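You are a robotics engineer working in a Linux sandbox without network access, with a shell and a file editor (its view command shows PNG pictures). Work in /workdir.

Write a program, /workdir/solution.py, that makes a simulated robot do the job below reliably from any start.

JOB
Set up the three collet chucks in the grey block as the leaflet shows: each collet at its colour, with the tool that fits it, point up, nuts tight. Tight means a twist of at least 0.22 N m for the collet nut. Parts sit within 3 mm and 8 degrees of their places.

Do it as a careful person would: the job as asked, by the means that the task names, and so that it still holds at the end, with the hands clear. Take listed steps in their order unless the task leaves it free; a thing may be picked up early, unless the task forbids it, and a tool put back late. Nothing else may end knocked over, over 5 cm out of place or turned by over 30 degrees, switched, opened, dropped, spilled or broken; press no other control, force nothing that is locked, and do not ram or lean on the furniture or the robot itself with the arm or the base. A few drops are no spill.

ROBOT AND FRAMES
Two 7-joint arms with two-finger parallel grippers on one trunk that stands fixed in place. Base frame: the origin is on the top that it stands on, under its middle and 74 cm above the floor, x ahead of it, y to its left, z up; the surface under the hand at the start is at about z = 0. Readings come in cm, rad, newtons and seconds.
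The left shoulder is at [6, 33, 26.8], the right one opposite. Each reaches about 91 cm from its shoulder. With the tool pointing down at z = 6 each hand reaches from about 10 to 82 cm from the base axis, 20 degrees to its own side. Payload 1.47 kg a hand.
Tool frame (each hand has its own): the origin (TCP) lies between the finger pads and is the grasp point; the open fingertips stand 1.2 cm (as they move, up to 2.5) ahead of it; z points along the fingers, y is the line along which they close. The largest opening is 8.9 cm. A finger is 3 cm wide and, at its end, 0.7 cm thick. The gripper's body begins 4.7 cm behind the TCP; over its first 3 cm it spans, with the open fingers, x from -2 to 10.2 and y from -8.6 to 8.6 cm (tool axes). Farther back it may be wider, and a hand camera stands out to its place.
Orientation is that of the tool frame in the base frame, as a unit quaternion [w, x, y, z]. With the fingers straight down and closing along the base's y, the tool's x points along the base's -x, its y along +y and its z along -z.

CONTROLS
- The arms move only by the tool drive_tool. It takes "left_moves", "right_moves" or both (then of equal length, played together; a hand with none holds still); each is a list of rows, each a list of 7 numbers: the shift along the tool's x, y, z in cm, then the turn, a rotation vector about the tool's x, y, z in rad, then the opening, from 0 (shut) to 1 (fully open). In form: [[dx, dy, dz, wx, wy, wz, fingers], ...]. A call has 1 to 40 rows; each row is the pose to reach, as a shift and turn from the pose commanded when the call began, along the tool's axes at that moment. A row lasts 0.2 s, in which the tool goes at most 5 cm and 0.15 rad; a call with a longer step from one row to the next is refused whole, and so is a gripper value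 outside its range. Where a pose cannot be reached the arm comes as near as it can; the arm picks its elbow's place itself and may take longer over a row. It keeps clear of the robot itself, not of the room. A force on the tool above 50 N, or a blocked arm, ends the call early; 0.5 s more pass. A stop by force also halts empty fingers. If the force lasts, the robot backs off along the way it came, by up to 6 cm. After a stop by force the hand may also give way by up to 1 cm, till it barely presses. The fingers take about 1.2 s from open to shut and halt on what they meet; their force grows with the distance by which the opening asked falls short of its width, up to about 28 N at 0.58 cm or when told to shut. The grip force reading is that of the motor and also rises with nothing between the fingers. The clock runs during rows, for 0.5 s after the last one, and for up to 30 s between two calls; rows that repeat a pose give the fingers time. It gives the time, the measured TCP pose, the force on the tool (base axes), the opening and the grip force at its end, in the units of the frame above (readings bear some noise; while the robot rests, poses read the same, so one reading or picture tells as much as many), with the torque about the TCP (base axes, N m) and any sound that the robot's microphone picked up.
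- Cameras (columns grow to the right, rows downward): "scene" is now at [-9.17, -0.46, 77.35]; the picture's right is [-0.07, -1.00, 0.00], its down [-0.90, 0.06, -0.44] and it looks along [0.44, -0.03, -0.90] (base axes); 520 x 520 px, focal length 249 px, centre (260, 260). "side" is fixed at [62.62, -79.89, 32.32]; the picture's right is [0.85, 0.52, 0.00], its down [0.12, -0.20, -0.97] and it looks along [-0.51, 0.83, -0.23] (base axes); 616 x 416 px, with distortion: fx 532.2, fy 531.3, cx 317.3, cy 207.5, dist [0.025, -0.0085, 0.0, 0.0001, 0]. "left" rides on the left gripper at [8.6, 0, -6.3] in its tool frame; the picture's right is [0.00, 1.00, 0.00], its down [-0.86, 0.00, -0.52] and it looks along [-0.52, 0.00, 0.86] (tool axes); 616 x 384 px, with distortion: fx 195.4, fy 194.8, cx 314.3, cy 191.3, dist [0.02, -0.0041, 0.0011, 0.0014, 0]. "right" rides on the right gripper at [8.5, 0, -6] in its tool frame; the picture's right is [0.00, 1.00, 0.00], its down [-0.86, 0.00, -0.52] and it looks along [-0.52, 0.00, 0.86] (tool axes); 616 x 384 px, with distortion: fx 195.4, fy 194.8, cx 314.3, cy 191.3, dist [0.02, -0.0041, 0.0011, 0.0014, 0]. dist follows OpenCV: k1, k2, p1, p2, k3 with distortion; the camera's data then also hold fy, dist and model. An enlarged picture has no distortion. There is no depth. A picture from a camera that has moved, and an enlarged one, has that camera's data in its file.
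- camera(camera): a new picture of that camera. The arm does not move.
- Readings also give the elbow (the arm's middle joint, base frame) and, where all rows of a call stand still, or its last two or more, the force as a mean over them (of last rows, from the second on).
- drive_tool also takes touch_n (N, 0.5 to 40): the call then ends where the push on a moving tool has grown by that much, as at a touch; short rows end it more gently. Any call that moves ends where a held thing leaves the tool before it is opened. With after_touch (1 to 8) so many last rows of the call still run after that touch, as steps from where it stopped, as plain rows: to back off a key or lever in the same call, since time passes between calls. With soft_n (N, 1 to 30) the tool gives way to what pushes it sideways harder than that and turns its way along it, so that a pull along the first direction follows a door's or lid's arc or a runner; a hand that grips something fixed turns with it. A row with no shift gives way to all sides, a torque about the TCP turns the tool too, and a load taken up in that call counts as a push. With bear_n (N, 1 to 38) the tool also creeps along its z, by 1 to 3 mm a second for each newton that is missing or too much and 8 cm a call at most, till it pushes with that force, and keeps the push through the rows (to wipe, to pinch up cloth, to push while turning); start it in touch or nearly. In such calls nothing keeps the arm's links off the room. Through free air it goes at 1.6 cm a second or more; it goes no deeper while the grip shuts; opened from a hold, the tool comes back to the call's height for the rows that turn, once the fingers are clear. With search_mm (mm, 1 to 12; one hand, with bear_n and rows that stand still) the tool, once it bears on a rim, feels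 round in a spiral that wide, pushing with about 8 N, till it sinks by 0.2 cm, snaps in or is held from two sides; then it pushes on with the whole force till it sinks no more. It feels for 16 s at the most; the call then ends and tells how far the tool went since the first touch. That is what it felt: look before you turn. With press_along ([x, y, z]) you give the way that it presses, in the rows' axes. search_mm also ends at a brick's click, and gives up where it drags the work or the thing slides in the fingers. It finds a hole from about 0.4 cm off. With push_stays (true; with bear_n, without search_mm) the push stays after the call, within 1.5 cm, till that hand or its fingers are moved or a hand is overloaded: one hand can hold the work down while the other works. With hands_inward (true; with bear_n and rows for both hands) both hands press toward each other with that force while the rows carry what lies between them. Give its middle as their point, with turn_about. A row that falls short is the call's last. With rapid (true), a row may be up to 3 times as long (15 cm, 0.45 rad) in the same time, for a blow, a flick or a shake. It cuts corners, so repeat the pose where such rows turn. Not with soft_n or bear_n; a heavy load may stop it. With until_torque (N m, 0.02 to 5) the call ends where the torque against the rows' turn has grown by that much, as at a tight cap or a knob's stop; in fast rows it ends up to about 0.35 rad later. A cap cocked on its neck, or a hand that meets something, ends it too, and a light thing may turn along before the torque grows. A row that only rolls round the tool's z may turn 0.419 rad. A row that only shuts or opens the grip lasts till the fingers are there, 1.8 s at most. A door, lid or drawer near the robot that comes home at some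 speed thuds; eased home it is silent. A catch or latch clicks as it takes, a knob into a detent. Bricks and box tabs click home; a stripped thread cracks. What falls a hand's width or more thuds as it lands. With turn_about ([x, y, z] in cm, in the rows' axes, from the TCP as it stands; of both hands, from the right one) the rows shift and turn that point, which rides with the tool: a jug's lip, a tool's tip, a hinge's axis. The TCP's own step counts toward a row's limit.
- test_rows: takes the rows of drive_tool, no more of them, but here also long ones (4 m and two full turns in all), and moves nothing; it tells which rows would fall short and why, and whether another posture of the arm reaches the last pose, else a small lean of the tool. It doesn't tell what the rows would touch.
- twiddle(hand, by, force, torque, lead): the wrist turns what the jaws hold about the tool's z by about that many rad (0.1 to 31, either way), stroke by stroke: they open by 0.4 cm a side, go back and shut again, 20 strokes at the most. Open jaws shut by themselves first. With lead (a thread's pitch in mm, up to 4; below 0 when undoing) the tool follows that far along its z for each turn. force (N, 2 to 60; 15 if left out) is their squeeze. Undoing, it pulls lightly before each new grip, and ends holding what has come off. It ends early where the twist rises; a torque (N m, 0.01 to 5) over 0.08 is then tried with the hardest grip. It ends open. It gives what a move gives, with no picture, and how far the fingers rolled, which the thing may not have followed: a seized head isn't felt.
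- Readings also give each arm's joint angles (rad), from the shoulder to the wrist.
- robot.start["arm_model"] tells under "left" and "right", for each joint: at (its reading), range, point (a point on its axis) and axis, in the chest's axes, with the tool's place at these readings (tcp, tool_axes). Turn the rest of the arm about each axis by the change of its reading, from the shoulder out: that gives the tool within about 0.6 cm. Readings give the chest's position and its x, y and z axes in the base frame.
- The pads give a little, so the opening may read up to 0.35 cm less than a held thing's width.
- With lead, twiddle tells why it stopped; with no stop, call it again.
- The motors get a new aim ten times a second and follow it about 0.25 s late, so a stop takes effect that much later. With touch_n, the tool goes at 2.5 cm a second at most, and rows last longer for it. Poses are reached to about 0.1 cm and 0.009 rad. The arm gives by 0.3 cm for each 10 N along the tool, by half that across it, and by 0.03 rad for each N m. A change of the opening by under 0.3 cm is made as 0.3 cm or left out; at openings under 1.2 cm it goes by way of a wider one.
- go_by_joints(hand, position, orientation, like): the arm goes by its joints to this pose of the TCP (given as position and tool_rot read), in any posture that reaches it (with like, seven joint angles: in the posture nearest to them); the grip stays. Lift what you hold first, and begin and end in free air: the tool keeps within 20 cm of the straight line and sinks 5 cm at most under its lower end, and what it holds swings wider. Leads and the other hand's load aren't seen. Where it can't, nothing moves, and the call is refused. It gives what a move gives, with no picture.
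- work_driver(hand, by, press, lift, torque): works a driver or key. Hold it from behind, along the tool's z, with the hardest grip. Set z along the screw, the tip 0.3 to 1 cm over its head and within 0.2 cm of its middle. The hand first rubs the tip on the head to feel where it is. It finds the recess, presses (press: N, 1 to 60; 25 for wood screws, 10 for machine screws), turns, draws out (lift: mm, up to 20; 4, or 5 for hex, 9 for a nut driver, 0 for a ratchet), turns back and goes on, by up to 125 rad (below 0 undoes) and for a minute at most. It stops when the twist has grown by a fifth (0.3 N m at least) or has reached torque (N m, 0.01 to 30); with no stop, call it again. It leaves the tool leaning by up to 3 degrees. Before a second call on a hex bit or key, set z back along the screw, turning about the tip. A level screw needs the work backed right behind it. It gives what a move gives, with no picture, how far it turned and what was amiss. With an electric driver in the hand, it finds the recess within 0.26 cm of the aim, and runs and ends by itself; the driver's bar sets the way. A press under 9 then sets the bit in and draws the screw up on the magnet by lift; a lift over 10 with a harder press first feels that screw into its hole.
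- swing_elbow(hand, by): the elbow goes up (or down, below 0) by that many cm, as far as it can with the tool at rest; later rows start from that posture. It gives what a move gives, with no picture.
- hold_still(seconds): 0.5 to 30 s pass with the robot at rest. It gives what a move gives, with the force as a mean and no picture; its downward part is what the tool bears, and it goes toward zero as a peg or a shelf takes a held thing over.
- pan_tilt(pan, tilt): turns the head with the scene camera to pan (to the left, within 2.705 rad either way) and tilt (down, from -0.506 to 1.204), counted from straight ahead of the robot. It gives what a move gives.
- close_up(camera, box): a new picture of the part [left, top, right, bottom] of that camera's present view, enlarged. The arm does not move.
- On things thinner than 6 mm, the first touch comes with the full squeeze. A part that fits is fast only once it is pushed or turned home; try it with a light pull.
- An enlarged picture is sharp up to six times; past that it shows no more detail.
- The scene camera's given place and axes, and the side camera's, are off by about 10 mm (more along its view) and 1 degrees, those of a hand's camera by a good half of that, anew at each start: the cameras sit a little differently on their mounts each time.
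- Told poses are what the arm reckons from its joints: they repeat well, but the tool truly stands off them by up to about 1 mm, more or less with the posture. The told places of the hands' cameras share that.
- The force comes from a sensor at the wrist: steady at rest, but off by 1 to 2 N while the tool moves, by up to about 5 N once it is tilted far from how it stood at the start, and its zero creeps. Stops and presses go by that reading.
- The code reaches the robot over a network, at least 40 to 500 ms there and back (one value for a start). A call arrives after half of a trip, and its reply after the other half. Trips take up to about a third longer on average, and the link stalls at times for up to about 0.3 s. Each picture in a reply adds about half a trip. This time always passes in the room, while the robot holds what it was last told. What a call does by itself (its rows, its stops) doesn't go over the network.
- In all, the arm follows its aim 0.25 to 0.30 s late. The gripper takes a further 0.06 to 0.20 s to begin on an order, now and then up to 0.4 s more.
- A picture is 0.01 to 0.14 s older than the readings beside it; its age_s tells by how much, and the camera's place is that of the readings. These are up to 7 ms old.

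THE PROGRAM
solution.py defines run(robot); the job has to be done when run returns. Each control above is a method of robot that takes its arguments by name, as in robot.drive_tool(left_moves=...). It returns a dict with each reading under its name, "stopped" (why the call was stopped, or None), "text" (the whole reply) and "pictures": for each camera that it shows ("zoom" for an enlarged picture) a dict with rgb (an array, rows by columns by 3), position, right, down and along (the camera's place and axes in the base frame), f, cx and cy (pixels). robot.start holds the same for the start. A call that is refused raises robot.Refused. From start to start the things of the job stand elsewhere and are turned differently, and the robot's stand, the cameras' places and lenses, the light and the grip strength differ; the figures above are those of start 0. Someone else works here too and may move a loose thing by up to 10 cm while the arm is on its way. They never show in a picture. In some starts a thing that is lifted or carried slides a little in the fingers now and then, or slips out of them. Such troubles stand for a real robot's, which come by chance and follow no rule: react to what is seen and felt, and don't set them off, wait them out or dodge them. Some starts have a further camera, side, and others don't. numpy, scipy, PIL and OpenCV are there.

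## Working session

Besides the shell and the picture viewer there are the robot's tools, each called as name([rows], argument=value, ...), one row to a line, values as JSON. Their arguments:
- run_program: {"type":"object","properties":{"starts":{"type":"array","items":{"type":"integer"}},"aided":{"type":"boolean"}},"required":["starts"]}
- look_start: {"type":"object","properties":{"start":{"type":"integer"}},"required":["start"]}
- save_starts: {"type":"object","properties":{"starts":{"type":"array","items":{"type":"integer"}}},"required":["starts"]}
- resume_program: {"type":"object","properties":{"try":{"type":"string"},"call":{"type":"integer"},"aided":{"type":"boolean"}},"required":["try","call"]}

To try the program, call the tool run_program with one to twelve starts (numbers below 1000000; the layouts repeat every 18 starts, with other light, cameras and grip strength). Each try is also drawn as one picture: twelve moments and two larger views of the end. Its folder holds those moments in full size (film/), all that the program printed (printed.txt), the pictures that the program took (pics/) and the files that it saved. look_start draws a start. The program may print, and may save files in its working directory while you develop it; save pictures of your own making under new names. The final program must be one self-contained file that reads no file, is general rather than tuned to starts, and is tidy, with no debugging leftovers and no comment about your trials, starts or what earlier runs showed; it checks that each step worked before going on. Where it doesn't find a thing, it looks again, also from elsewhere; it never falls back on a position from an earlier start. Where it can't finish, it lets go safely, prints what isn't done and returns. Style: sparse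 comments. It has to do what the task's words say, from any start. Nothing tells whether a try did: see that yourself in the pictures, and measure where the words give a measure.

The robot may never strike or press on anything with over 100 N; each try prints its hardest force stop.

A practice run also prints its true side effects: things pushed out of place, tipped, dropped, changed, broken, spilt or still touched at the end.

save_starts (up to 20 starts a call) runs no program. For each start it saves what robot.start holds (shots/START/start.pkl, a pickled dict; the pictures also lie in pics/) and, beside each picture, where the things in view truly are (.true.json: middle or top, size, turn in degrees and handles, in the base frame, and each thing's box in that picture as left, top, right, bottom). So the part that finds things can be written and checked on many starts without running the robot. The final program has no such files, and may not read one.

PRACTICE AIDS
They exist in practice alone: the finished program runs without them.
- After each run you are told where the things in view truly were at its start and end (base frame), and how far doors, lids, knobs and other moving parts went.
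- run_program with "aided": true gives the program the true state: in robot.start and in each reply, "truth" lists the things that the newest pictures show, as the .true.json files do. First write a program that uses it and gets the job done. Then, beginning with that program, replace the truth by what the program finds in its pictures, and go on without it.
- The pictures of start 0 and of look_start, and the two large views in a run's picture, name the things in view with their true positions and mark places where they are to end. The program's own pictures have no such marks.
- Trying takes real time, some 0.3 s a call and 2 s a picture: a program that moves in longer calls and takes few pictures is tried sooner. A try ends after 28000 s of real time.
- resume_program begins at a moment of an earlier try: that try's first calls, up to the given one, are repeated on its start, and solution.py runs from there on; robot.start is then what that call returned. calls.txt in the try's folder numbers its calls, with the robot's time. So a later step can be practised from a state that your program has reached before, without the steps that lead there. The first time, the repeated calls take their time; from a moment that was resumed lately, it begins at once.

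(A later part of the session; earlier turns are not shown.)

```bash
cd /workdir; cat src/f_fit.py src/g_world.py
```

```text
# ---------------------------------------------------------------- fitting shapes to pictures

def lookup(image, uv):
    uv = np.clip(np.round(uv), 0, np.array(image.shape[1::-1]) - 1).astype(int)
    return image[uv[..., 1], uv[..., 0]]


def nudge(p):
    return pose(p[:3], rot(p[3:6]))


class Edges:
    """Points on a shape's outlines, and where the picture shows an edge within reach (cm) of each."""

    def __init__(self, view, shape, seen, reach, behind=None, hidden=None):
        self.view = view
        scale = view.f / max(3.0, apply(seen, shape.middle)[2])
        self.points, self.normals, inner, outer = self.sample(view, shape, seen, behind)
        at = view.pixels(apply(seen, self.points))
        keep = view.inside(at, 4) & (inner != outer)
        if hidden is not None:
            keep &= ~lookup(hidden, at)
        self.points, self.normals, at, inner, outer = (a[keep] for a in (self.points, self.normals, at, inner, outer))
        self.expected, self.scale, self.inner, self.outer = len(at), scale, inner, outer
        self.found, self.weights = at, np.zeros(len(at))
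        if len(at):
            self.search(at, inner, outer, max(2.0, reach * scale))

    @staticmethod
    def sample(view, shape, seen, behind):
        drawn = list(shape.outlines(view, seen))
        order = np.zeros(view.size[::-1], np.uint8)
        for k, (_, uv, _) in enumerate(drawn):
            fill(order, uv, k + 1)
        materials = np.array([TABLE] + [piece[0] for piece in drawn])
        parts = []
        for k, (material, uv, corners) in enumerate(drawn):
            sides = np.roll(uv, -1, 0) - uv
            lengths = np.maximum(norm(sides, axis=1), 1e-6)
            ends = np.cumsum(lengths)
            along = np.arange(1.5, ends[-1], max(3, ends[-1] / 300))
            side = np.searchsorted(ends, along)
            share = 1 - (ends[side] - along) / lengths[side]
            points = corners[side] + share[:, None] * (np.roll(corners, -1, 0) - corners)[side]
            normals = unit(sides[side, ::-1] * (1, -1))
            at = view.pixels(apply(seen, points))
            beyond = lookup(order, at + 2 * normals)
            outer = materials[beyond]
            if behind is not None:
                outer = np.where(beyond == 0, lookup(behind, at + 2 * normals), outer)
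            keep = (lookup(order, at - 1.5 * normals) == k + 1) & (beyond <= k) & (points[:, 2] > shape.sunk)
            parts.append((points[keep], normals[keep], np.full(keep.sum(), material), outer[keep]))
        return (np.concatenate(column) for column in zip(*parts))

    def search(self, at, inner, outer, reach):
        offsets = np.arange(-reach - 4, reach + 4.01, 0.5)
        along = self.normals[:, ::-1] * (1, -1)
        profile = 0
        for aside in (-1.2, 0, 1.2):
            uv = (at[:, None] + offsets[:, None] * self.normals[:, None] + aside * along[:, None]).astype(np.float32)
            profile = profile + cv2.remap(self.view.tones, uv[..., 0], uv[..., 1], cv2.INTER_LINEAR,
                                          borderMode=cv2.BORDER_REPLICATE) / 3
        contrast = SHADES[inner] - SHADES[outer]
        coloured = np.isin(inner, COLOURED) | np.isin(outer, COLOURED)
        contrast = unit(contrast - 0.8 * coloured[:, None] * contrast.mean(1, keepdims=True))
        drop = -2 * gaussian_filter1d(np.einsum("ntc,nc->nt", profile, contrast), 2, axis=1, order=1)
        vague = (inner == STEEL) & (outer != DARK) & ~coloured | (outer == UNKNOWN)
        drop = np.where(vague[:, None], np.abs(drop), drop)
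        peaks = (drop >= np.roll(drop, 1, 1)) & (drop > np.roll(drop, -1, 1)) & (np.abs(offsets) <= reach)
        merit = np.where(peaks, np.minimum(drop, 0.12 + 0.3 * drop), 0) * np.exp(-0.7 * (offsets / reach) ** 2)
        best, rows = np.clip(merit.argmax(1), 1, len(offsets) - 2), np.arange(len(at))
        a, b, c = (drop[rows, best + k] for k in (-1, 0, 1))
        off = offsets[best] + 0.25 * np.clip((a - c) / np.minimum(a - 2 * b + c, -1e-6), -2, 2)
        self.found = at + off[:, None] * self.normals
        self.weights = np.where(merit.max(1) > 0.012, np.clip(b / 0.06, 0, 1), 0)

    def misses(self, seen):
        return ((self.view.pixels(apply(seen, self.points)) - self.found) * self.normals).sum(1)

    def support(self, seen):
        """The share of the outline that lies on edges of the picture."""
        on = np.abs(self.misses(seen)) < 0.8 + 0.03 * self.scale
        return (on * np.minimum(1, 2 * self.weights)).sum() / max(self.expected, 20)


def adjust(all_edges, place, spread, p, tolerances):
    """The parameters p (expected within spread of zero) for which place(p, view) puts the outlines on their edges."""
    def misses(q):
        return np.concatenate([edges.misses(place(q, edges.view)) for edges in all_edges])

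    spread = np.asarray(spread, float)
    sure = np.concatenate([edges.weights * min(1, 40 / (edges.expected + 1)) for edges in all_edges])
    for tolerance in tolerances:
        r = misses(p)
        J = np.transpose([(misses(p + 1e-3 * spread * axis) - r) / 1e-3 if s else 0 * r
                          for s, axis in zip(spread, np.eye(len(p)))])
        relative, step = p / np.maximum(spread, 1e-9), 0 * p
        for _ in range(4):
            weighted = J.T * sure / (1 + ((r + J @ step) / tolerance) ** 2) / 0.5 ** 2
            step = -np.linalg.solve(weighted @ J + np.eye(len(p)), weighted @ r + relative)
        p = p + step * spread
    return p


def fit(views, shape, place, spread, reach, masks=lambda view: ()):
    """Fits the parameters of place(p, view), the shape's pose before each camera. Gives them and the edges."""
    p = np.zeros(len(spread))
    for near in (reach, 0.7 * reach, 0.45 * reach, 0.25 * reach + 0.03, 0.1 * reach + 0.05, 0.08):
        all_edges = [Edges(view, shape, place(p, view), near, *masks(view)) for view in views]
        tolerance = max(0.6, 0.3 * near * all_edges[0].scale)
        p = adjust(all_edges, place, spread, p, (2 * tolerance, tolerance))
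    return p, all_edges


def fit_pose(view, shape, starts, frame, spread, reach, masks, enough=2.0):
    """The best fit from any of the starts, and its support.

    spread tells how far the shape may shift along and turn about the frame's axes, and spin about its own."""
    best = 0.0, starts[0]
    for start in starts:
        def moved(p):
            return frame @ nudge(p) @ inverse(frame) @ start @ pose(turn=rot(Z * p[6]))

        p, (edges,) = fit([view], shape, lambda p, _: inverse(view.T) @ moved(p), spread, reach, lambda _: masks)
        support = edges.support(inverse(view.T) @ moved(p))
        if support > best[0] + 0.02:
            best = support, moved(p)
        if support > enough:
            break
    return best[::-1]


def spun_to_slots(view, T):
    """The chuck's pose T, spun so that its slots lie on the edges that the picture shows round its flange."""
    light = np.log(cv2.GaussianBlur(view.tones.mean(2), (0, 0), 1) + 0.03)
    outward, eye = np.array([heading(rad(a)) for a in range(360)]), apply(inverse(T), view.T[:3, 3])
    rings = [(radius, z, side * Z) for radius in (1.85, 2.05) for z, side in ((6.7, 1), (4.8, -1))]
    shank, score = [Solid.rod(2 * Z, 9.6 * Z, 1.55)], 0
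    for radius, z, normal in rings + [(2.3, 5.0, outward), (2.3, 6.5, outward)]:
        ring = radius * outward + z * Z
        rays, uv = unit(eye - ring), view.project(apply(T, ring)).astype(np.float32)
        seen = ((rays * normal).sum(1) > 0.2) & view.inside(uv, 2) & ~lookup(view.blocked, uv)
        seen &= clearance(np.linspace(ring, ring + 5 * rays, 12, axis=1), 0, shank) > 0.08
        shades = cv2.remap(light, uv[None, :, 0], uv[None, :, 1], cv2.INTER_LINEAR)[0]
        change = np.sqrt(ramp(np.abs(gaussian_filter1d(shades, 1.5, order=1, mode="wrap")), 0, 0.15))
        change = gaussian_filter1d(np.where(seen, change, 0.3), 1.5, mode="wrap")
        half = round(np.degrees(np.arcsin(0.805 / radius)))
        score = score + sum(np.roll(change, -a) for a in (90 - half, 90 + half, 270 - half, 270 + half))
    return T @ pose(turn=rot(Z * rad(score.argmax())))


def mount_from_fingers(views, mount):
    """The camera's true pose in the tool frame, from pictures of its own fingers, and how well they bear it out."""
    def outline(view, mount, reach):
        view.T = view.tool @ mount
        return Edges(view, fingers_shape(view.width), inverse(mount), reach, None, view.linkage())

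    aside = np.arange(-1.35, 1.4, 0.15)
    shifts, score = np.array(list(itertools.product(aside, aside, np.arange(-3.25, 3.3, 0.25)))), 0
    for view in views:
        edges = outline(view, mount, 0)
        light = cv2.GaussianBlur(np.minimum(view.tones.mean(2), 0.9), (0, 0), 0.05 * edges.scale)
        uv = view.pixels(apply(inverse(mount), edges.points[::4]) - shifts[:, None])
        out = 0.1 * edges.scale * edges.normals[::4]
        score = score + ((lookup(light, uv + out) - lookup(light, uv - out)) * view.inside(uv)).mean(1)
    mount, p = mount @ pose(shifts[score.argmax()]), np.zeros(6)
    for reach in (0.2, 0.14, 0.1, 0.07, 0.06):
        all_edges = [outline(view, mount @ nudge(p), reach) for view in views]
        tolerance = max(0.5, 0.3 * reach * all_edges[0].scale)
        p = adjust(all_edges, lambda p, _: inverse(mount @ nudge(p)), [1] * 3 + [0.012] * 3, p, (2 * tolerance, tolerance))
    return mount @ nudge(p), np.mean([edges.support(inverse(mount @ nudge(p))) for edges in all_edges])


class Evidence:
    """What each pixel tells for each material, beyond what the known things (the backdrop) account for."""

    def __init__(self, view, backdrop):
        self.view, self.open = view, (backdrop == TABLE).astype(np.float32)
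        self.gains = view.likeness - np.take_along_axis(view.likeness, backdrop[None], 0)
        self.gains = np.where(backdrop == TABLE, self.gains, np.maximum(self.gains, 0))
        self.gains[TABLE] = (view.likeness[TABLE] - 1) * self.open
        self.seen = (backdrop != UNKNOWN).astype(np.float32)

    def spots(self, shape, count, least):
        """Pixels that show most of the shape's key material."""
        size = 0.6 if shape is BLOCK else np.clip(np.ptp(shape.keyed, axis=0)[:2].min() / 3, 0.3, 4)
        height = min(shape.anchor[2], 2.5 if shape.round else 20)
        view, found = self.view, []
        blur = np.clip(size * view.scale(view.at_height(view.size / 2, height)), 1.5, 40)
        small = cv2.resize(np.maximum(self.gains[shape.key], 0), None, fx=1.5 / blur, fy=1.5 / blur, interpolation=cv2.INTER_AREA)
        small = cv2.GaussianBlur(small, (0, 0), 1.5)
        for _ in range(count):
            v, u = np.unravel_index(small.argmax(), small.shape)
            if small[v, u] < least:
                break
            found.append((np.array([u, v]) + 0.5) * blur / 1.5 - 0.5)
            cv2.circle(small, (int(u), int(v)), 5, 0, -1)
        return found

    def match(self, shape, poses, reach):
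        """The best of the poses, each shifted level by up to reach: its gain (cm2), its share of a full match, itself."""
        view, middle = self.view, np.mean([apply(T, shape.middle) for T in poses], 0)
        eye, scale = view.T[:3, 3], 28 / shape.span
        spread = max(norm(apply(T, shape.middle) - middle) for T in poses)
        half, slide = int(36 + spread * scale), int(np.ceil(reach * scale))
        aimed = pose(eye, rot(swing(view.T[:3, 2], unit(middle - eye))) @ view.T[:3, :3])
        lens = Lens(aimed, scale * norm(middle - eye), (half, half), (2 * half + 1,) * 2)
        side = 2 * (half + slide) + 1
        fine = (np.stack(np.meshgrid(*[np.arange(2 * side)] * 2, indexing="xy"), -1) - side + 0.5) / 2 / lens.f
        uv = view.project(apply(aimed, 10 * np.dstack([fine, np.ones(fine.shape[:2])]))).astype(np.float32)

        def warped(image):
            return cv2.resize(cv2.remap(image, uv, None, cv2.INTER_LINEAR), (side, side), interpolation=cv2.INTER_AREA)

        gains = {m: warped(self.gains[m]) for m in {TABLE} | {piece[0] for piece in shape.pieces}}
        worth = {TABLE: 0.5, STEEL: 0.6, HOLE: 0.7, **dict.fromkeys((RED, BLUE, YELLOW), 2.0)}
        best = None
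        for T in poses:
            stencil = shape.paint(np.zeros(lens.size, np.uint8), lens, T)
            masks = {m: stencil == m for m in gains}
            masks[TABLE] = masks[TABLE] & (cv2.dilate(stencil, np.ones((9, 9))) > 0)
            score = sum(worth.get(m, 1) * cv2.matchTemplate(gains[m], mask.astype(np.float32), cv2.TM_CCORR)
                        for m, mask in masks.items() if mask.any())
            if best is None or score.max() > best[0]:
                best = score.max(), np.unravel_index(score.argmax(), score.shape), T, masks
        gain, (v, u), T, masks = best
        window = np.s_[v:v + 2 * half + 1, u:u + 2 * half + 1]
        due = sum(worth.get(m, 1) * (0.4 if m == STEEL else 1) * mask for m, mask in masks.items() if m != TABLE)
        shown = (due * warped(self.open)[window]).sum() / due.sum()
        centre = apply(T, shape.middle)
        moved = lens.at_height(lens.project(centre) + (u - slide, v - slide), centre[2])
        seen, bare = ((due * warped(image)[window]).sum() / due.sum() for image in (self.seen, self.gains[TABLE] + self.open))
        return Match(shape, shifted(T, moved - centre), gain / scale ** 2, gain / due.sum() / max(shown, 0.5),
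                     seen, bare, -gains[TABLE][window][masks[TABLE]].mean())


Match = namedtuple("Match", "shape T gain share seen bare clutter")


# ---------------------------------------------------------------- keeping track of the things

class Thing:
    """A shape at pose T, known to about error cm. It rests on the table unless it has a holder."""

    def __init__(self, shape, T, error=0.1, holder=None, merit=0.0):
        self.shape, self.T, self.error, self.holder = shape, T, error, holder
        self.merit, self.support = merit, 0.0

    middle = property(lambda self: apply(self.T, self.shape.middle))
    axis = property(lambda self: self.T[:3, 2])
    upright = property(lambda self: self.T[2, 2] > 0.9)

    def solids(self, doubt=1.0):
        return [Solid(self.T @ T, half, min(self.error, doubt)) for T, half in self.shape.bulk]


def stances(shape, view, spot, floor):
    """Groups of poses in which a shape can rest at that height with its key material at that pixel, and their odds."""
    def placed(turn):
        T = shape.settled(pose(turn=turn), floor) if shape.round else pose(turn=turn)
        anchor = apply(T, shape.anchor)
        return shifted(T, view.at_height(spot, anchor[2]) - anchor)

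    if not shape.round:
        yaws = range(0, 180, 6) if shape.key == WOOD else range(-40, 41, 5)
        return [(1, [placed(rot(Z * rad(yaw))) for yaw in yaws])]
    lean = rot(Y * rad(80 if shape is CHUCK else 90))
    groups = [(0.95 if shape is CHUCK else 0.8, [placed(rot(Z * rad(half + yaw)) @ lean) for yaw in range(0, 180, 15)])
              for half in (0, 180)]
    groups.append((0.8 if shape in TOOLS else 1, [placed(rot(Z * rad(yaw))) for yaw in range(0, 180, 15 if shape is CHUCK else 180)]))
    return groups + ([(0.8, [placed(rot(X * np.pi))])] if shape is NUT or shape in COLLETS else [])


class World:
    def __init__(self):
        self.things, self.in_rack, self.fallen = [], list(TOOLS), set()
        self.confirmed, self.earlier, self.doubted = [], [], []
        self.due = {shape: shape.count for shape in [BLOCK, LEAFLET, CARRIER, RACK, CHUCK, NUT] + COLLETS + TOOLS}

    def every(self, shape):
        return [thing for thing in self.things if thing.shape is shape]

    def missing(self, shape):
        return len(self.every(shape)) < self.due[shape]

    def expect_in_rack(self, shape, there):
        self.in_rack = [tool for tool in TOOLS if (there if tool is shape else tool in self.in_rack)]

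    def solids(self, *left_out):
        return [solid for thing in self.things if thing not in left_out for solid in thing.solids()]

    def backdrop(self, view, *left_out):
        """The material that each pixel should show without those things."""
        image = np.where(view.on_table, TABLE, UNKNOWN).astype(np.uint8)
        things = [thing for thing in self.things if thing not in left_out]
        for thing in sorted(things, key=lambda t: (t.shape.round, -norm(t.middle - view.T[:3, 3]))):
            if thing.shape in (BLOCK, LEAFLET):
                rim = thing.shape.paint(np.zeros_like(image), view, thing.T, 1)
                image[cv2.dilate(rim, np.ones((7, 7))) > 0] = UNKNOWN if thing.shape is LEAFLET else SLATE
            if thing.shape is not LEAFLET:
                thing.shape.paint(image, view, thing.T)
        image[view.blocked] = UNKNOWN
        return image

    def masks(self, view, thing):
        """What lies behind the thing in this picture, and what hides it."""
        eye = view.T[:3, 3]
        sight = np.linspace(eye, thing.middle, 20)
        hidden = view.covered([s for s in view.robot if s.distance(sight).min() < thing.shape.span + 1]).astype(np.uint8)
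        for other in self.things:
            if other is not thing and other.shape.round and norm(other.middle - eye) < norm(thing.middle - eye):
                other.shape.paint(hidden, view, other.T, 1)
        return self.backdrop(view, thing), cv2.dilate(hidden, np.ones((5, 5))) > 0

    def berth(self, shape, T):
        """The height that a thing there rests on, and how much of its length is sunk in a hole."""
        for stand in self.things if shape.round else []:
            x, y, _ = apply(inverse(stand.T) @ T, shape.middle)
            half_x, half_y, top = TOPS.get(stand.shape, (0, 0, 0))
            if abs(x) < half_x and abs(y) < half_y:
                if T[2, 2] > 0.9 and stand.shape is CARRIER and shape is CHUCK:
                    return 0.6, 4.8
                if T[2, 2] > 0.9 and stand.shape is RACK and shape in TOOLS and np.hypot(x, wrap(y, RACK_PITCH)) < 0.5:
                    return 0.5, 2.5
                return top * (shape in self.fallen), 0.0
        return 0.0, 0.0

    def floors(self, shape, view, spot):
        """The heights that a thing seen at that pixel may rest on; one that has fallen may lie on top of another."""
        return [0.0] + [TOPS[t.shape][2] for t in self.things if shape in self.fallen and t.shape in TOPS
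                        and clearance(view.at_height(spot, TOPS[t.shape][2] + shape.span)[None], 0, t.solids(), 9) < 2 * shape.span]

    def refine(self, thing, views, reach):
        """Fits a resting thing's pose to the pictures' edges. Gives the share of its outline that they bear out."""
        shape, start, middle = thing.shape, thing.T, thing.middle
        lying = abs(start[2, 2]) < 0.9
        floor, sunk = self.berth(shape, start)
        across = unit(np.cross(Z, thing.axis))

        def moved(p):
            T = shifted(turned(turned(start, thing.axis * p[4], middle), Z * p[2] + across * p[3], middle), (p[0], p[1], 0))
            return shape.settled(T, floor) if shape.round else T

        masks = {view: self.masks(view, thing) for view in views}
        spread = (1, 1, 0.2 * (lying or shape is CHUCK or not shape.round), *[0.15 * (lying and shape is CHUCK)] * 2)
        p, edges = fit(views, shape.cut(sunk), lambda p, view: inverse(view.T) @ moved(p), spread, reach, masks.get)
        thing.T = moved(p)
        for other in self.things:
            if other.holder is thing:
                other.T = thing.T @ inverse(start) @ other.T
        return np.mean([e.support(inverse(e.view.T) @ thing.T) for e in edges])

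    def register(self, view):
        """Makes a picture and the grey block agree; the less certain one gives way more."""
        for block in self.every(BLOCK):
            known, error = block.T, view.error_at(block.middle)
            if view.inside(view.project(block.middle)) and self.refine(block, [view], 0.3 + error + block.error) > 0.5:
                weight = block.error ** 2 / (block.error ** 2 + error ** 2)
                known = turned(shifted(known, weight * (block.T - known)[:3, 3]), weight * swing(known[:3, 0], block.T[:3, 0]), block.middle)
                block.error = min(block.error, max(0.8 * error, np.sqrt(weight) * error))
                view.T = shifted(view.T, (known - block.T)[:3, 3])
            block.T = known

    def observe(self, view):
        """Brings what is known up to date with a picture. Things seen better than before are found afresh."""
        self.register(view)
        self.confirmed, self.earlier = [], []
        for thing in [t for t in self.things if not t.holder and t.shape is not BLOCK]:
            if not view.inside(view.project(thing.middle), -view.scale(thing.middle) * thing.shape.span / 2):
                continue
            error = view.error_at(thing.middle)
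            match = Evidence(view, self.backdrop(view, thing)).match(thing.shape, [thing.T], 0.3 + error + thing.error)
            if match.seen > (0.45 if thing.shape is LEAFLET else 0.85):
                if match.share < 0.15 and match.bare > 0.5:
                    self.things.remove(thing)
                elif match.share < 0.3 or error < 0.8 * thing.error or norm(match.T - thing.T) > 0.5 + error + thing.error:
                    self.things.remove(thing)
                    self.earlier.append(thing)
                else:
                    self.confirmed.append(thing)
        for shapes in ([BLOCK], [LEAFLET], [CARRIER, RACK], [NUT, CHUCK, TOOLS[2]], *([s] for s in COLLETS + TOOLS[:2])):
            self.discover(view, shapes)
            for thing in [t for t in self.earlier if t.shape in shapes]:
                if self.missing(thing.shape) and all(norm(t.middle - thing.middle) > thing.shape.radius
                                                     for t in self.things if t.shape in shapes):
                    self.things.append(thing)
            if RACK in shapes:
                self.stock_rack(view)

    def stock_rack(self, view):
        """Puts the tools that have not been taken yet in the drill block's holes."""
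        rack = next((thing for thing in self.confirmed if thing.shape is RACK), None)
        if not rack or not self.in_rack:
            return
        holes = [rack.T @ pose((0, k * RACK_PITCH, 0.5)) for k in (-1, 0, 1)]
        earlier = [thing for thing in self.things if thing.shape in self.in_rack]
        self.things = [thing for thing in self.things if thing not in earlier]
        evidence = Evidence(view, self.backdrop(view))
        shares = {shape: np.array([evidence.match(shape, [T], 0.2).share for T in holes]) for shape in self.in_rack + [BORE]}
        for tool in earlier:
            shares[tool.shape] += [0.6 * tool.merit * (norm((tool.T - T)[:3, 3]) < 2) for T in holes]
        order = max(itertools.permutations(range(3)),
                    key=lambda holes: sum(shares[shape][k] for shape, k in zip(self.in_rack + [BORE] * 2, holes)))
        for shape, k in zip(self.in_rack, order):
            if shape in self.fallen and shares[BORE][k] > max(0.3, shares[shape][k]):
                self.expect_in_rack(shape, False)
            else:
                self.things.append(Thing(shape, holes[k], rack.error, rack, shares[shape][k]))

    def discover(self, view, shapes):
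        """Adds the things of these shapes (with one key material) that the picture shows and that were not expected."""
        missing = [s for s in shapes if self.missing(s) and s not in self.in_rack]
        shapes = [s for s in shapes if s in missing or self.due[s] and s not in TOOLS + [BLOCK, LEAFLET]]
        if not shapes:
            return
        evidence = Evidence(view, self.backdrop(view))
        for spot in evidence.spots(shapes[0], 4 + 3 * len(shapes), 0.07 if missing else 0.3):
            thing = self.explain(view, evidence, shapes, spot)
            if thing and sum(t.shape is thing.shape and norm(t.middle - thing.middle) < 2.5 for t in self.doubted) < 2:
                if not self.missing(thing.shape):
                    stale = [t for t in self.every(thing.shape) if t not in self.confirmed and not t.holder]
                    if not stale or thing.support < 0.7:
                        continue
                    self.things.remove(min(stale, key=lambda t: norm(t.middle - thing.middle)))
                self.things.append(thing)
                self.confirmed.append(thing)
                evidence = Evidence(view, self.backdrop(view))

    def explain(self, view, evidence, shapes, spot):
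        """The thing that best accounts for what the picture shows at that spot, if any does."""
        matches = []
        for shape in shapes:
            again = [(1.05, [t.T]) for t in self.earlier if t.shape is shape
                     and norm(view.project(apply(t.T, shape.anchor)) - spot) < 0.5 * shape.span * view.scale(t.middle)]
            for odds, poses in sum((stances(shape, view, spot, floor) for floor in self.floors(shape, view, spot)), again):
                match = evidence.match(shape, poses, 0.3 * shape.span + 0.4 * np.ptp(shape.keyed, axis=0).max())
                if match.share > 0.1:
                    T = shape.settled(match.T, self.berth(shape, match.T)[0]) if shape.round else match.T
                    match = evidence.match(shape, [T], 0.15 * shape.span)
                    if match.share > 0.25 and match.seen > (0.25 if shape is LEAFLET else 0.75):
                        matches.append((odds, match))
        best, top = None, max([odds * match.gain for odds, match in matches], default=0)
        for odds, match in matches:
            if odds * match.gain < 0.65 * top:
                continue
            shape = match.shape
            thing = Thing(shape, match.T, view.error_at(apply(match.T, shape.middle)) + 0.5 * (1 - match.seen))
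            thing.support = self.refine(thing, [view], 0.12 * shape.span)
            thing.merit = odds * match.gain * thing.support
            inside = apply(thing.T, shape.middle + np.outer((-0.3, 0, 0.3), Z * shape.length))
            others = [t for t in self.things if (t in self.confirmed or t.holder or t.shape in (BLOCK, LEAFLET))
                      and not (t.shape is CARRIER and shape is CHUCK and thing.upright)]
            if (thing.support > (0.45 if shape.round else 0.35 if shape is LEAFLET else 0.57) and thing.support + min(match.share, 0.8) - match.clutter > 0.8
                    and clearance(inside, 0, [s for t in others for s in t.solids(0)]) > 0
                    and (best is None or thing.merit > best.merit)):
                best = thing
        return best
```

```bash
cd /workdir; sed -n 1,330p src/h_job.py
```

```text
# ---------------------------------------------------------------- planning looks and grips

AIRSPACE = 10.0  # hands travel above this, since loose things may have been moved
PLAY = 1.6  # how much wider than a part the fingers open
GRID = np.stack(np.meshgrid(np.arange(0, 65, 4), np.arange(-68, 69, 4), [0], indexing="ij"), -1)[:, :, 0].astype(float)
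NUT_TIGHT = 9.57

# seat and entry: heights of the part's foot when it is home and when it begins to go in; drop: how far it may fall home
Part = namedtuple("Part", "shape seat entry drop")
# the fingers end at low along the part, which is that wide between the levels in span
Hold = namedtuple("Hold", "cost low span width pitches")


class Socket:
    """One place in the grey block, with the parts that go there in their order."""

    def __init__(self, k):
        self.name, self.y = ("red", "blue", "yellow")[k], SOCKETS[k]
        self.parts = [Part(CHUCK, 0.62, BLOCK_TOP, 1.5), Part(COLLETS[k], 7.85, 10.22, 1.2),
                      Part(TOOLS[k], 6.6, 11.25, 3.0), Part(NUT, 10.06, 15.4, 1.0)]
        self.filled, self.tight, self.stack = 0, False, None

    part = property(lambda self: self.parts[self.filled])

    def shape(self):
        """What shows of the parts that are in."""
        chuck, collet, tool, nut = self.parts
        shown = [(part.shape, part.seat, part.entry) for part in self.parts[:self.filled]]
        if self.filled == 4:
            foot = NUT_TIGHT if self.tight else nut.seat
            shown = [shown[0], (NUT, foot, 0), (tool.shape, tool.seat, foot + NUT.length)]
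        return Shape("stack", DARK, [(material, corners + foot * Z, normal) for shape, foot, level in shown
                                     for material, corners, normal in shape.above(level - foot)])


def look_routes(hand, point, distance, radius, solids, slant):
    """Poses from which the hand's camera sees the point, best at that slant (degrees) from the vertical."""
    routes = []
    angles = (15, 15), (30, 30), (0, 12), (0, 30), (30, 12), (45, 25), (45, 10), (-15, 30), (-30, 25)
    for yaw, (pitch, off), stretch in itertools.product(range(0, 360, 30), angles, (1, 1.25, 1.6)):
        R = facing(rad(yaw), rad(pitch))
        eye = point - stretch * distance * R @ (-np.sin(rad(off)), 0, np.cos(rad(off)))
        cost = abs(abs(off - pitch) - slant) / 15 + abs(pitch) / 90 + 3 * (stretch - 1)
        routes.append(Route(cost, [pose(eye - R @ hand.camera.mount[:3, 3], R)], tag=eye))
    spots = point + 0.6 * radius * np.array([0 * X, 0 * X, X, Y, -X, -Y]) + Z
    sights = np.array([np.linspace(route.tag, spots, 14, axis=1)[:, :-2] for route in routes])
    hidden = clearance(sights, 0.8, solids + hand.arm(1) + hand.other.body() + POLE) < 0
    return [route.dearer(4 * share) for route, share in zip(routes, hidden.mean(1))]


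def lean(T):
    """The angle between the fingers and straight down."""
    return angle_between(T[:3, 2], -Z)


def pitch_of(axis):
    """The pitch of a hand that holds a part upright whose axis, in the tool frame, is this."""
    return np.arctan2(axis[0], -axis[2])


def descent(cost, G, width, load=EMPTY, rise=0.0, tag=None, slant=0 * Z, play=PLAY):
    """The route that comes down from the airspace to G, straight or at a slant."""
    rise = max(rise, AIRSPACE + 1.4 - lowest_point(G, width, load))
    return Route(cost, [shifted(G, (Z + slant) * rise), G], width + play, tag)


def holds(shape, lying, cramped=False):
    usual, square = (0, 15, 30, 40, 50, 60), (75, 90)
    if shape is CHUCK and lying:
        return [Hold(0, 4.6, (4.8, 6.7), 4.5, (30, 40, 50, 60, 80)), Hold(1, 1.6, (3.6, 4.8), 3.1, (70, 80, 90)),
                Hold(1, 7.2, (6.7, 9.4), 3.05, (30, 45, 60) * cramped)]
    if shape is CHUCK:
        return [Hold(0, 6.9, (6.7, 9.4), 3.05, usual)]
    if shape is NUT:
        return [Hold(0, 0.2 if lying else 0.5, (0, 1.8), 3.7, usual + square * lying)]
    if shape in TOOLS and lying:
        return [Hold(abs(low - 3.8) / 2, low, (0, 8.4), 2 * shape.radius, square + (30, 45, 60) * cramped)
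                for low in (3.8, 2.2, 5.4, 7)[:4 if cramped else 2]]
    if shape in TOOLS:
        return [Hold(0, 5.5, (0, 8.4), 2 * shape.radius, usual)]
    return [Hold(0, 1.4 if lying else 2.2, (0.7, 3.4), 1.95, usual + square * lying),
            Hold(2, None, (0.7, 3.4), 1.95, () if lying else (30, 40, 50, 60))]


def grip_pose(R, foot, axis, hold, floor=0.0):
    """The tool pose, turned as R, that holds a part so. With no low, the pads' upper corners pinch its top."""
    pitch = pitch_of(R.T @ axis)
    side, sin, cos = 1 if pitch >= 0 else -1, abs(np.sin(pitch)), np.cos(pitch)
    low, inset = hold.low, np.interp(np.degrees(abs(pitch)), (0, 15, 55, 90), (1.5, 1.05, 0, -1))
    if low is None:
        low, inset = hold.span[1] - 0.6 - 3 * sin, 3 * cos - 0.45
    tip = tip_reach(hold.width)
    G = pose(foot + axis * low - R @ (side * (inset * cos - 1.5), 0, tip + inset * sin), R)
    corners = [(x, y, tip) for x in (-1.5, 1.5) for y in (-hold.width / 2 - PLAY, hold.width / 2 + PLAY)]
    return shifted(G, Z * max(0, floor + 0.15 - apply(G, corners)[:, 2].min()))


def grip_routes(thing, cramped):
    """Routes down to the grips on a thing, with the holds as tags. For a cramped place there are awkward ones too."""
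    shape, floor = thing.shape, apply(thing.T, thing.shape.corners)[:, 2].min()
    lying, inverted = bool(abs(thing.axis[2]) < 0.7), thing.axis[2] < -0.7
    ends = [(thing.T[:3, 3], thing.axis), (apply(thing.T, Z * shape.length), -thing.axis)]
    rolls = (0, 12, -12, 24, -24)[:5 if shape is CHUCK or cramped and shape not in TOOLS else 1]
    yaws = [half + roll for half in (0, 180) for roll in rolls] if lying else range(0, 360, 15)
    routes = []
    for (foot, axis), hold in itertools.product(ends if lying and cramped and shape is not CHUCK else [ends[int(inverted)]],
                                                holds(shape, lying, cramped)):
        frame = rot(Z * bearing(axis)) @ rot(Y * angle_between(Z, axis)) if lying else np.eye(3)
        levels = np.linspace(*hold.span, 60)
        for yaw, pitch in itertools.product(yaws, {*hold.pitches, *-np.array(hold.pitches)}):
            G = grip_pose(frame @ facing(rad(yaw), rad(pitch)), foot, axis, hold, floor)
            x, _, z = apply(inverse(G), foot + levels[:, None] * axis).T - np.array([[0], [0], [tip_reach(hold.width)]])
            contact = np.ptp(hold.span) * ((np.abs(x) < 1.5) & (z < 0) & (z > -3.5)).mean()
            if lean(G) < rad(62) and contact > 0.4 and not (inverted and abs(pitch) < 30):
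                leans = np.abs([np.degrees(lean(G)), 90 - abs(pitch) if inverted else pitch])
                cost = hold.cost + leans.sum() / 90 + (leans ** 2).sum() / 5000 + 2 * max(0, 1.2 - contact) + 3 * abs(G[2, 1])
                slants = [0 * Z] + [0.7 * unit(-G[:3, 2] * (1, 1, 0))] * int(cramped and lean(G) > 0.4 and floor < 0.2)
                routes += [descent(cost + norm(slant) + 2 * (PLAY - play), G, hold.width, shape.balls(inverse(G) @ thing.T),
                                   tag=hold, slant=slant, play=play) for slant in slants for play in (PLAY, 0.7)[:1 + cramped]]
    return routes


def likeliest_grip(believed, seen, length, eye, pivot):
    """Weighs a part's pose as seen from the eye against no slip, a slide, a tilt about the pivot, or both."""
    ends, across, centre = np.outer((0, length), Z), pivot[:3, 1], pivot[:3, 3]
    axis = believed[:3, 2]
    aside = np.cross(across, axis)
    model, observed = [], []
    for before, after in zip(apply(believed, ends), apply(seen, ends)):
        ray = unit(before - eye)
        for sense in (np.cross(across, ray) / 0.08, ray / 0.35):
            model.append(np.array([aside, axis, np.cross(across, before - centre)]) @ sense)
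            observed.append((after - before) @ sense)
    model, options = np.array(model), []
    for odds, spread in ((0.8, (0.06, 0.08, 0.006)), (0.08, (0.06, 0.6, 0.006)), (0.08, (0.06, 0.08, 0.15)), (0.04, (0.4, 0.6, 0.25))):
        prior = np.diag(spread) ** 2
        scatter = model @ prior @ model.T + np.eye(4)
        weighted = np.linalg.solve(scatter, observed)
        options.append((np.log(odds) - (weighted @ observed + np.linalg.slogdet(scatter)[1]) / 2, prior @ model.T @ weighted))
    p = max(options, key=lambda option: option[0])[1]
    spin = rotvec(seen[:3, :3] @ believed[:3, :3].T) @ axis
    T = turned(turned(believed, 0.5 * spin * axis, believed[:3, 3]), across * p[2], centre)
    return shifted(T, p[0] * aside + p[1] * axis)


# ---------------------------------------------------------------- the job

class Job:
    def __init__(self, robot):
        readings = dict(robot.start)
        left, right = self.hands = [Hand(robot, name, readings) for name in ("left", "right")]
        left.other, right.other = right, left
        self.world, self.sockets = World(), [Socket(k) for k in range(3)]
        self.hand, self.parked, self.way_up = right, [], Z
        self.eyes, self.last_seen, self.taken_from = deque(maxlen=8), {}, None
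        self.bare = np.zeros(GRID.shape[:2], np.float32)

    def do(self):
        self.search(lambda: not any(self.world.missing(shape) for shape in self.world.due), np.array([30, -8, 0]), 27, 9)
        if not self.world.every(BLOCK):
            raise Trouble("the grey block was not found")
        for stage in range(4):
            for socket in self.sockets * 3:
                if socket.filled == stage:
                    self.fill(socket)
                if socket.filled == 4 and not socket.tight:
                    self.tighten(socket)
            for socket in self.sockets:
                if socket.filled == stage:
                    raise Trouble(f"the {socket.part.shape.name} could not be set in at {socket.name}")

    def undone(self):
        return ([f"{part.shape.name} at {socket.name}" for socket in self.sockets for part in socket.parts[socket.filled:]]
                + [f"tightening at {socket.name}" for socket in self.sockets if not socket.tight])

    # -- getting about

    def obstacles(self, *left_out):
        unseen = [Solid(pose((68, 0, 13)), (22, 90, 14))] if self.world.missing(LEAFLET) else []
        return self.world.solids(self.hand.held, *left_out) + unseen

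    def airspace(self, *left_out):
        return self.obstacles(*left_out) + [Solid(pose((35, 0, 0)), (45, 90, AIRSPACE))]

    def hands_for(self, *points):
        """The hands that reach the first point, the best for all the points first."""
        def radii(hand):
            return norm((np.array(points) - hand.chain.base)[:, :2], axis=1)

        def cost(hand):
            return (np.maximum(0, 20 - radii(hand)) + np.maximum(0, radii(hand) - 52)).sum() + 4 * (hand is not self.hand)

        return sorted([hand for hand in self.hands if radii(hand)[0] < 76], key=cost)

    def park(self, hand):
        side = np.sign(hand.chain.base[1])
        routes = [Route(0.05 * (x - 8), [pose((x, side * 68, 32), facing(rad(yaw)))]) for x in (8, 20) for yaw in (0, 180, 90, -90)]
        if hand not in self.parked and hand.go(routes, self.airspace()):
            self.parked.append(hand)

    def use(self, hand):
        self.park(hand.other)
        self.hand, self.parked = hand, [h for h in self.parked if h is not hand]

    def rise(self, by=0.0):
        """Takes the hand up into the airspace the way it came down."""
        hand, way, self.way_up = self.hand, self.way_up, Z
        by = max(by, AIRSPACE + 1.4 - lowest_point(hand.aim, hand.width, hand.load))
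        if by > 0.2:
            hand.drive(paced(hand.aim, [shifted(hand.aim, way * by)], step=1.4))

    # -- looking

    def look(self, point, distance, radius, slant=0, hands=None):
        for hand in hands or self.hands_for(point):
            self.use(hand)
            routes = [route.dearer(1.5 * sum(norm(route.tag - eye) < 11 for eye in self.eyes))
                      for route in look_routes(hand, point, distance, radius, self.world.solids(), slant)]
            if hand.go(routes, self.airspace()):
                if not hand.camera.calibrated:
                    hand.camera.calibrate(point)
                if hand.opening < 1:
                    hand.set_gap(OPENING)
                view = hand.camera.take(around(point, radius))
                self.eyes.append(view.T[:3, 3])
                return view
        return None

    def employ(self, hand, point):
        """Takes up work near that point with a hand whose camera has been calibrated."""
        self.use(hand)
        for _ in range(3):
            if not hand.camera.calibrated:
                self.look(point * (1, 1, 0), 38, 17, hands=[hand])

    def search(self, done, near, spread, looks):
        """Looks over the table, most closely round near, until done() holds."""
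        unseen = np.exp(-0.5 * (norm((GRID - near)[..., :2], axis=-1) / spread) ** 2) + 0.01
        for k in range(looks):
            if done():
                break
            heaps = cv2.GaussianBlur(unseen, (0, 0), 3, borderType=cv2.BORDER_CONSTANT)
            point = GRID[np.unravel_index(heaps.argmax(), heaps.shape)]
            view = self.look(point, 42 if spread > 20 else 36, 22 if spread > 20 else 17, 20 * (k % 3 == 2 and k > 2))
            unseen *= np.where(norm(GRID - point, axis=-1) < 14, 0.6, 1)
            if view:
                self.world.observe(view)
                backdrop = self.world.backdrop(view)
                clear = np.where(backdrop == TABLE, view.likeness[TABLE], ~view.blocked)
                clear = cv2.blur(clear.astype(np.float32), (25, 25))
                uv = view.project(GRID + 2 * Z)
                aside = norm((GRID - view.T[:3, 3])[..., :2], axis=-1)
                plain = view.inside(uv, 20) & (lookup(clear, uv) > 0.8) & (aside < 36)
                unseen *= np.where(plain, np.where(aside < 6, 0.3, 0.06), 1)
                self.bare[plain] = 1
        return done()

    def forget(self, thing):
        self.world.things.remove(thing)
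        self.world.doubted.append(thing)
        self.last_seen[thing.shape] = thing.middle

    def seat_pose(self, socket, z):
        base = socket.stack.T if socket.stack else self.world.every(BLOCK)[0].T @ pose((0, socket.y, 0))
        return shifted(base, Z * z)

    def locate(self, socket, view):
        """Fits what the socket's next part goes into, and trusts the picture across its rays only."""
        target, frame = socket.stack or self.world.every(BLOCK)[0], self.seat_pose(socket, 0)
        masks = self.world.masks(view, target)
        T, support = fit_pose(view, target.shape, [target.T], frame, (0.3, 0.3, 0, 0, 0, 0.02, 0), 0.45, masks)
        if support > 0.45:
            mouth = frame[:3, 3] + Z * apply(target.T, target.shape.corners)[:, 2].max()
            shift, ray = apply(T @ inverse(target.T), mouth) - mouth, unit(mouth - view.T[:3, 3])
            target.T, target.error = shifted(T, -(ray @ shift) * ray * (1, 1, 0)), 0.1

    # -- taking up and setting down

    def candidates(self, socket):
        """The parts that could go into the socket next, the one to take first at the front."""
        seat = self.seat_pose(socket, 0)[:3, 3]
        things = [t for t in self.world.every(socket.part.shape) if t.holder is socket or t.holder not in self.sockets]
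        return sorted(things, key=lambda t: (t.holder is not socket, t.upright, norm(t.middle - seat)))

    def approach(self, socket):
        """Brings a hand over a part that the socket needs next. Gives the part and the route down to it."""
        world, shape, seat = self.world, socket.part.shape, self.seat_pose(socket, 0)[:3, 3]
        if not self.search(lambda: self.candidates(socket), self.last_seen.get(shape, seat), 14, 12):
            world.doubted = []
            world.expect_in_rack(shape, True)
            raise Trouble(f"the {shape.name} was not found")
        things = self.candidates(socket)
        for cramped, direct, thing in itertools.product((False, True), (True, False), things):
            near = self.obstacles(thing)
            routes = [route for route in grip_routes(thing, cramped) if hand_gap(route.poses[1], near, route.width) > 0]

            def onward(plan):
                grip = inverse(plan.route.poses[1]) @ thing.T
                stance = Stance(plan.route.poses[0], plan.q, plan.route.tag.width, shape.balls(grip))
                ends = (self.seat_routes(socket, grip, stance.width) if direct else
                        self.rest_routes(socket, thing, grip, stance.width))
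                plans = Planner(self.hand, stance, self.airspace(thing), near).plans(ends, batch=6, effort=7)
                return next((plan.cost for plan in plans), np.inf)

            for hand in self.hands_for(thing.middle, seat) if routes else []:
                self.employ(hand, thing.middle)
                route = hand.go(routes, self.airspace(), near, onward)
                if route:
                    hand.set_gap(route.width)
                    return thing, route
        for thing in things:
            view = thing.error > 0.2 and self.look(thing.middle, 21, 11)
            if view:
                world.observe(view)
            elif thing in world.things and thing.holder is not socket:
                self.forget(thing)
        raise Trouble(f"the {shape.name} is out of reach")

    def pick(self, socket):
        """Takes up the socket's next part."""
        thing, route = self.approach(socket)
        hand, world, shape, hold = self.hand, self.world, thing.shape, route.tag
        G, planned = route.poses[1], thing.T
        self.last_seen[shape] = thing.middle
        if thing.holder is not socket:
            world.observe(hand.camera.take(around(thing.middle, 10)))
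            thing = min(self.candidates(socket), key=lambda t: norm(t.middle - thing.middle), default=None)
            G = self.regripped(G, planned, thing)
```

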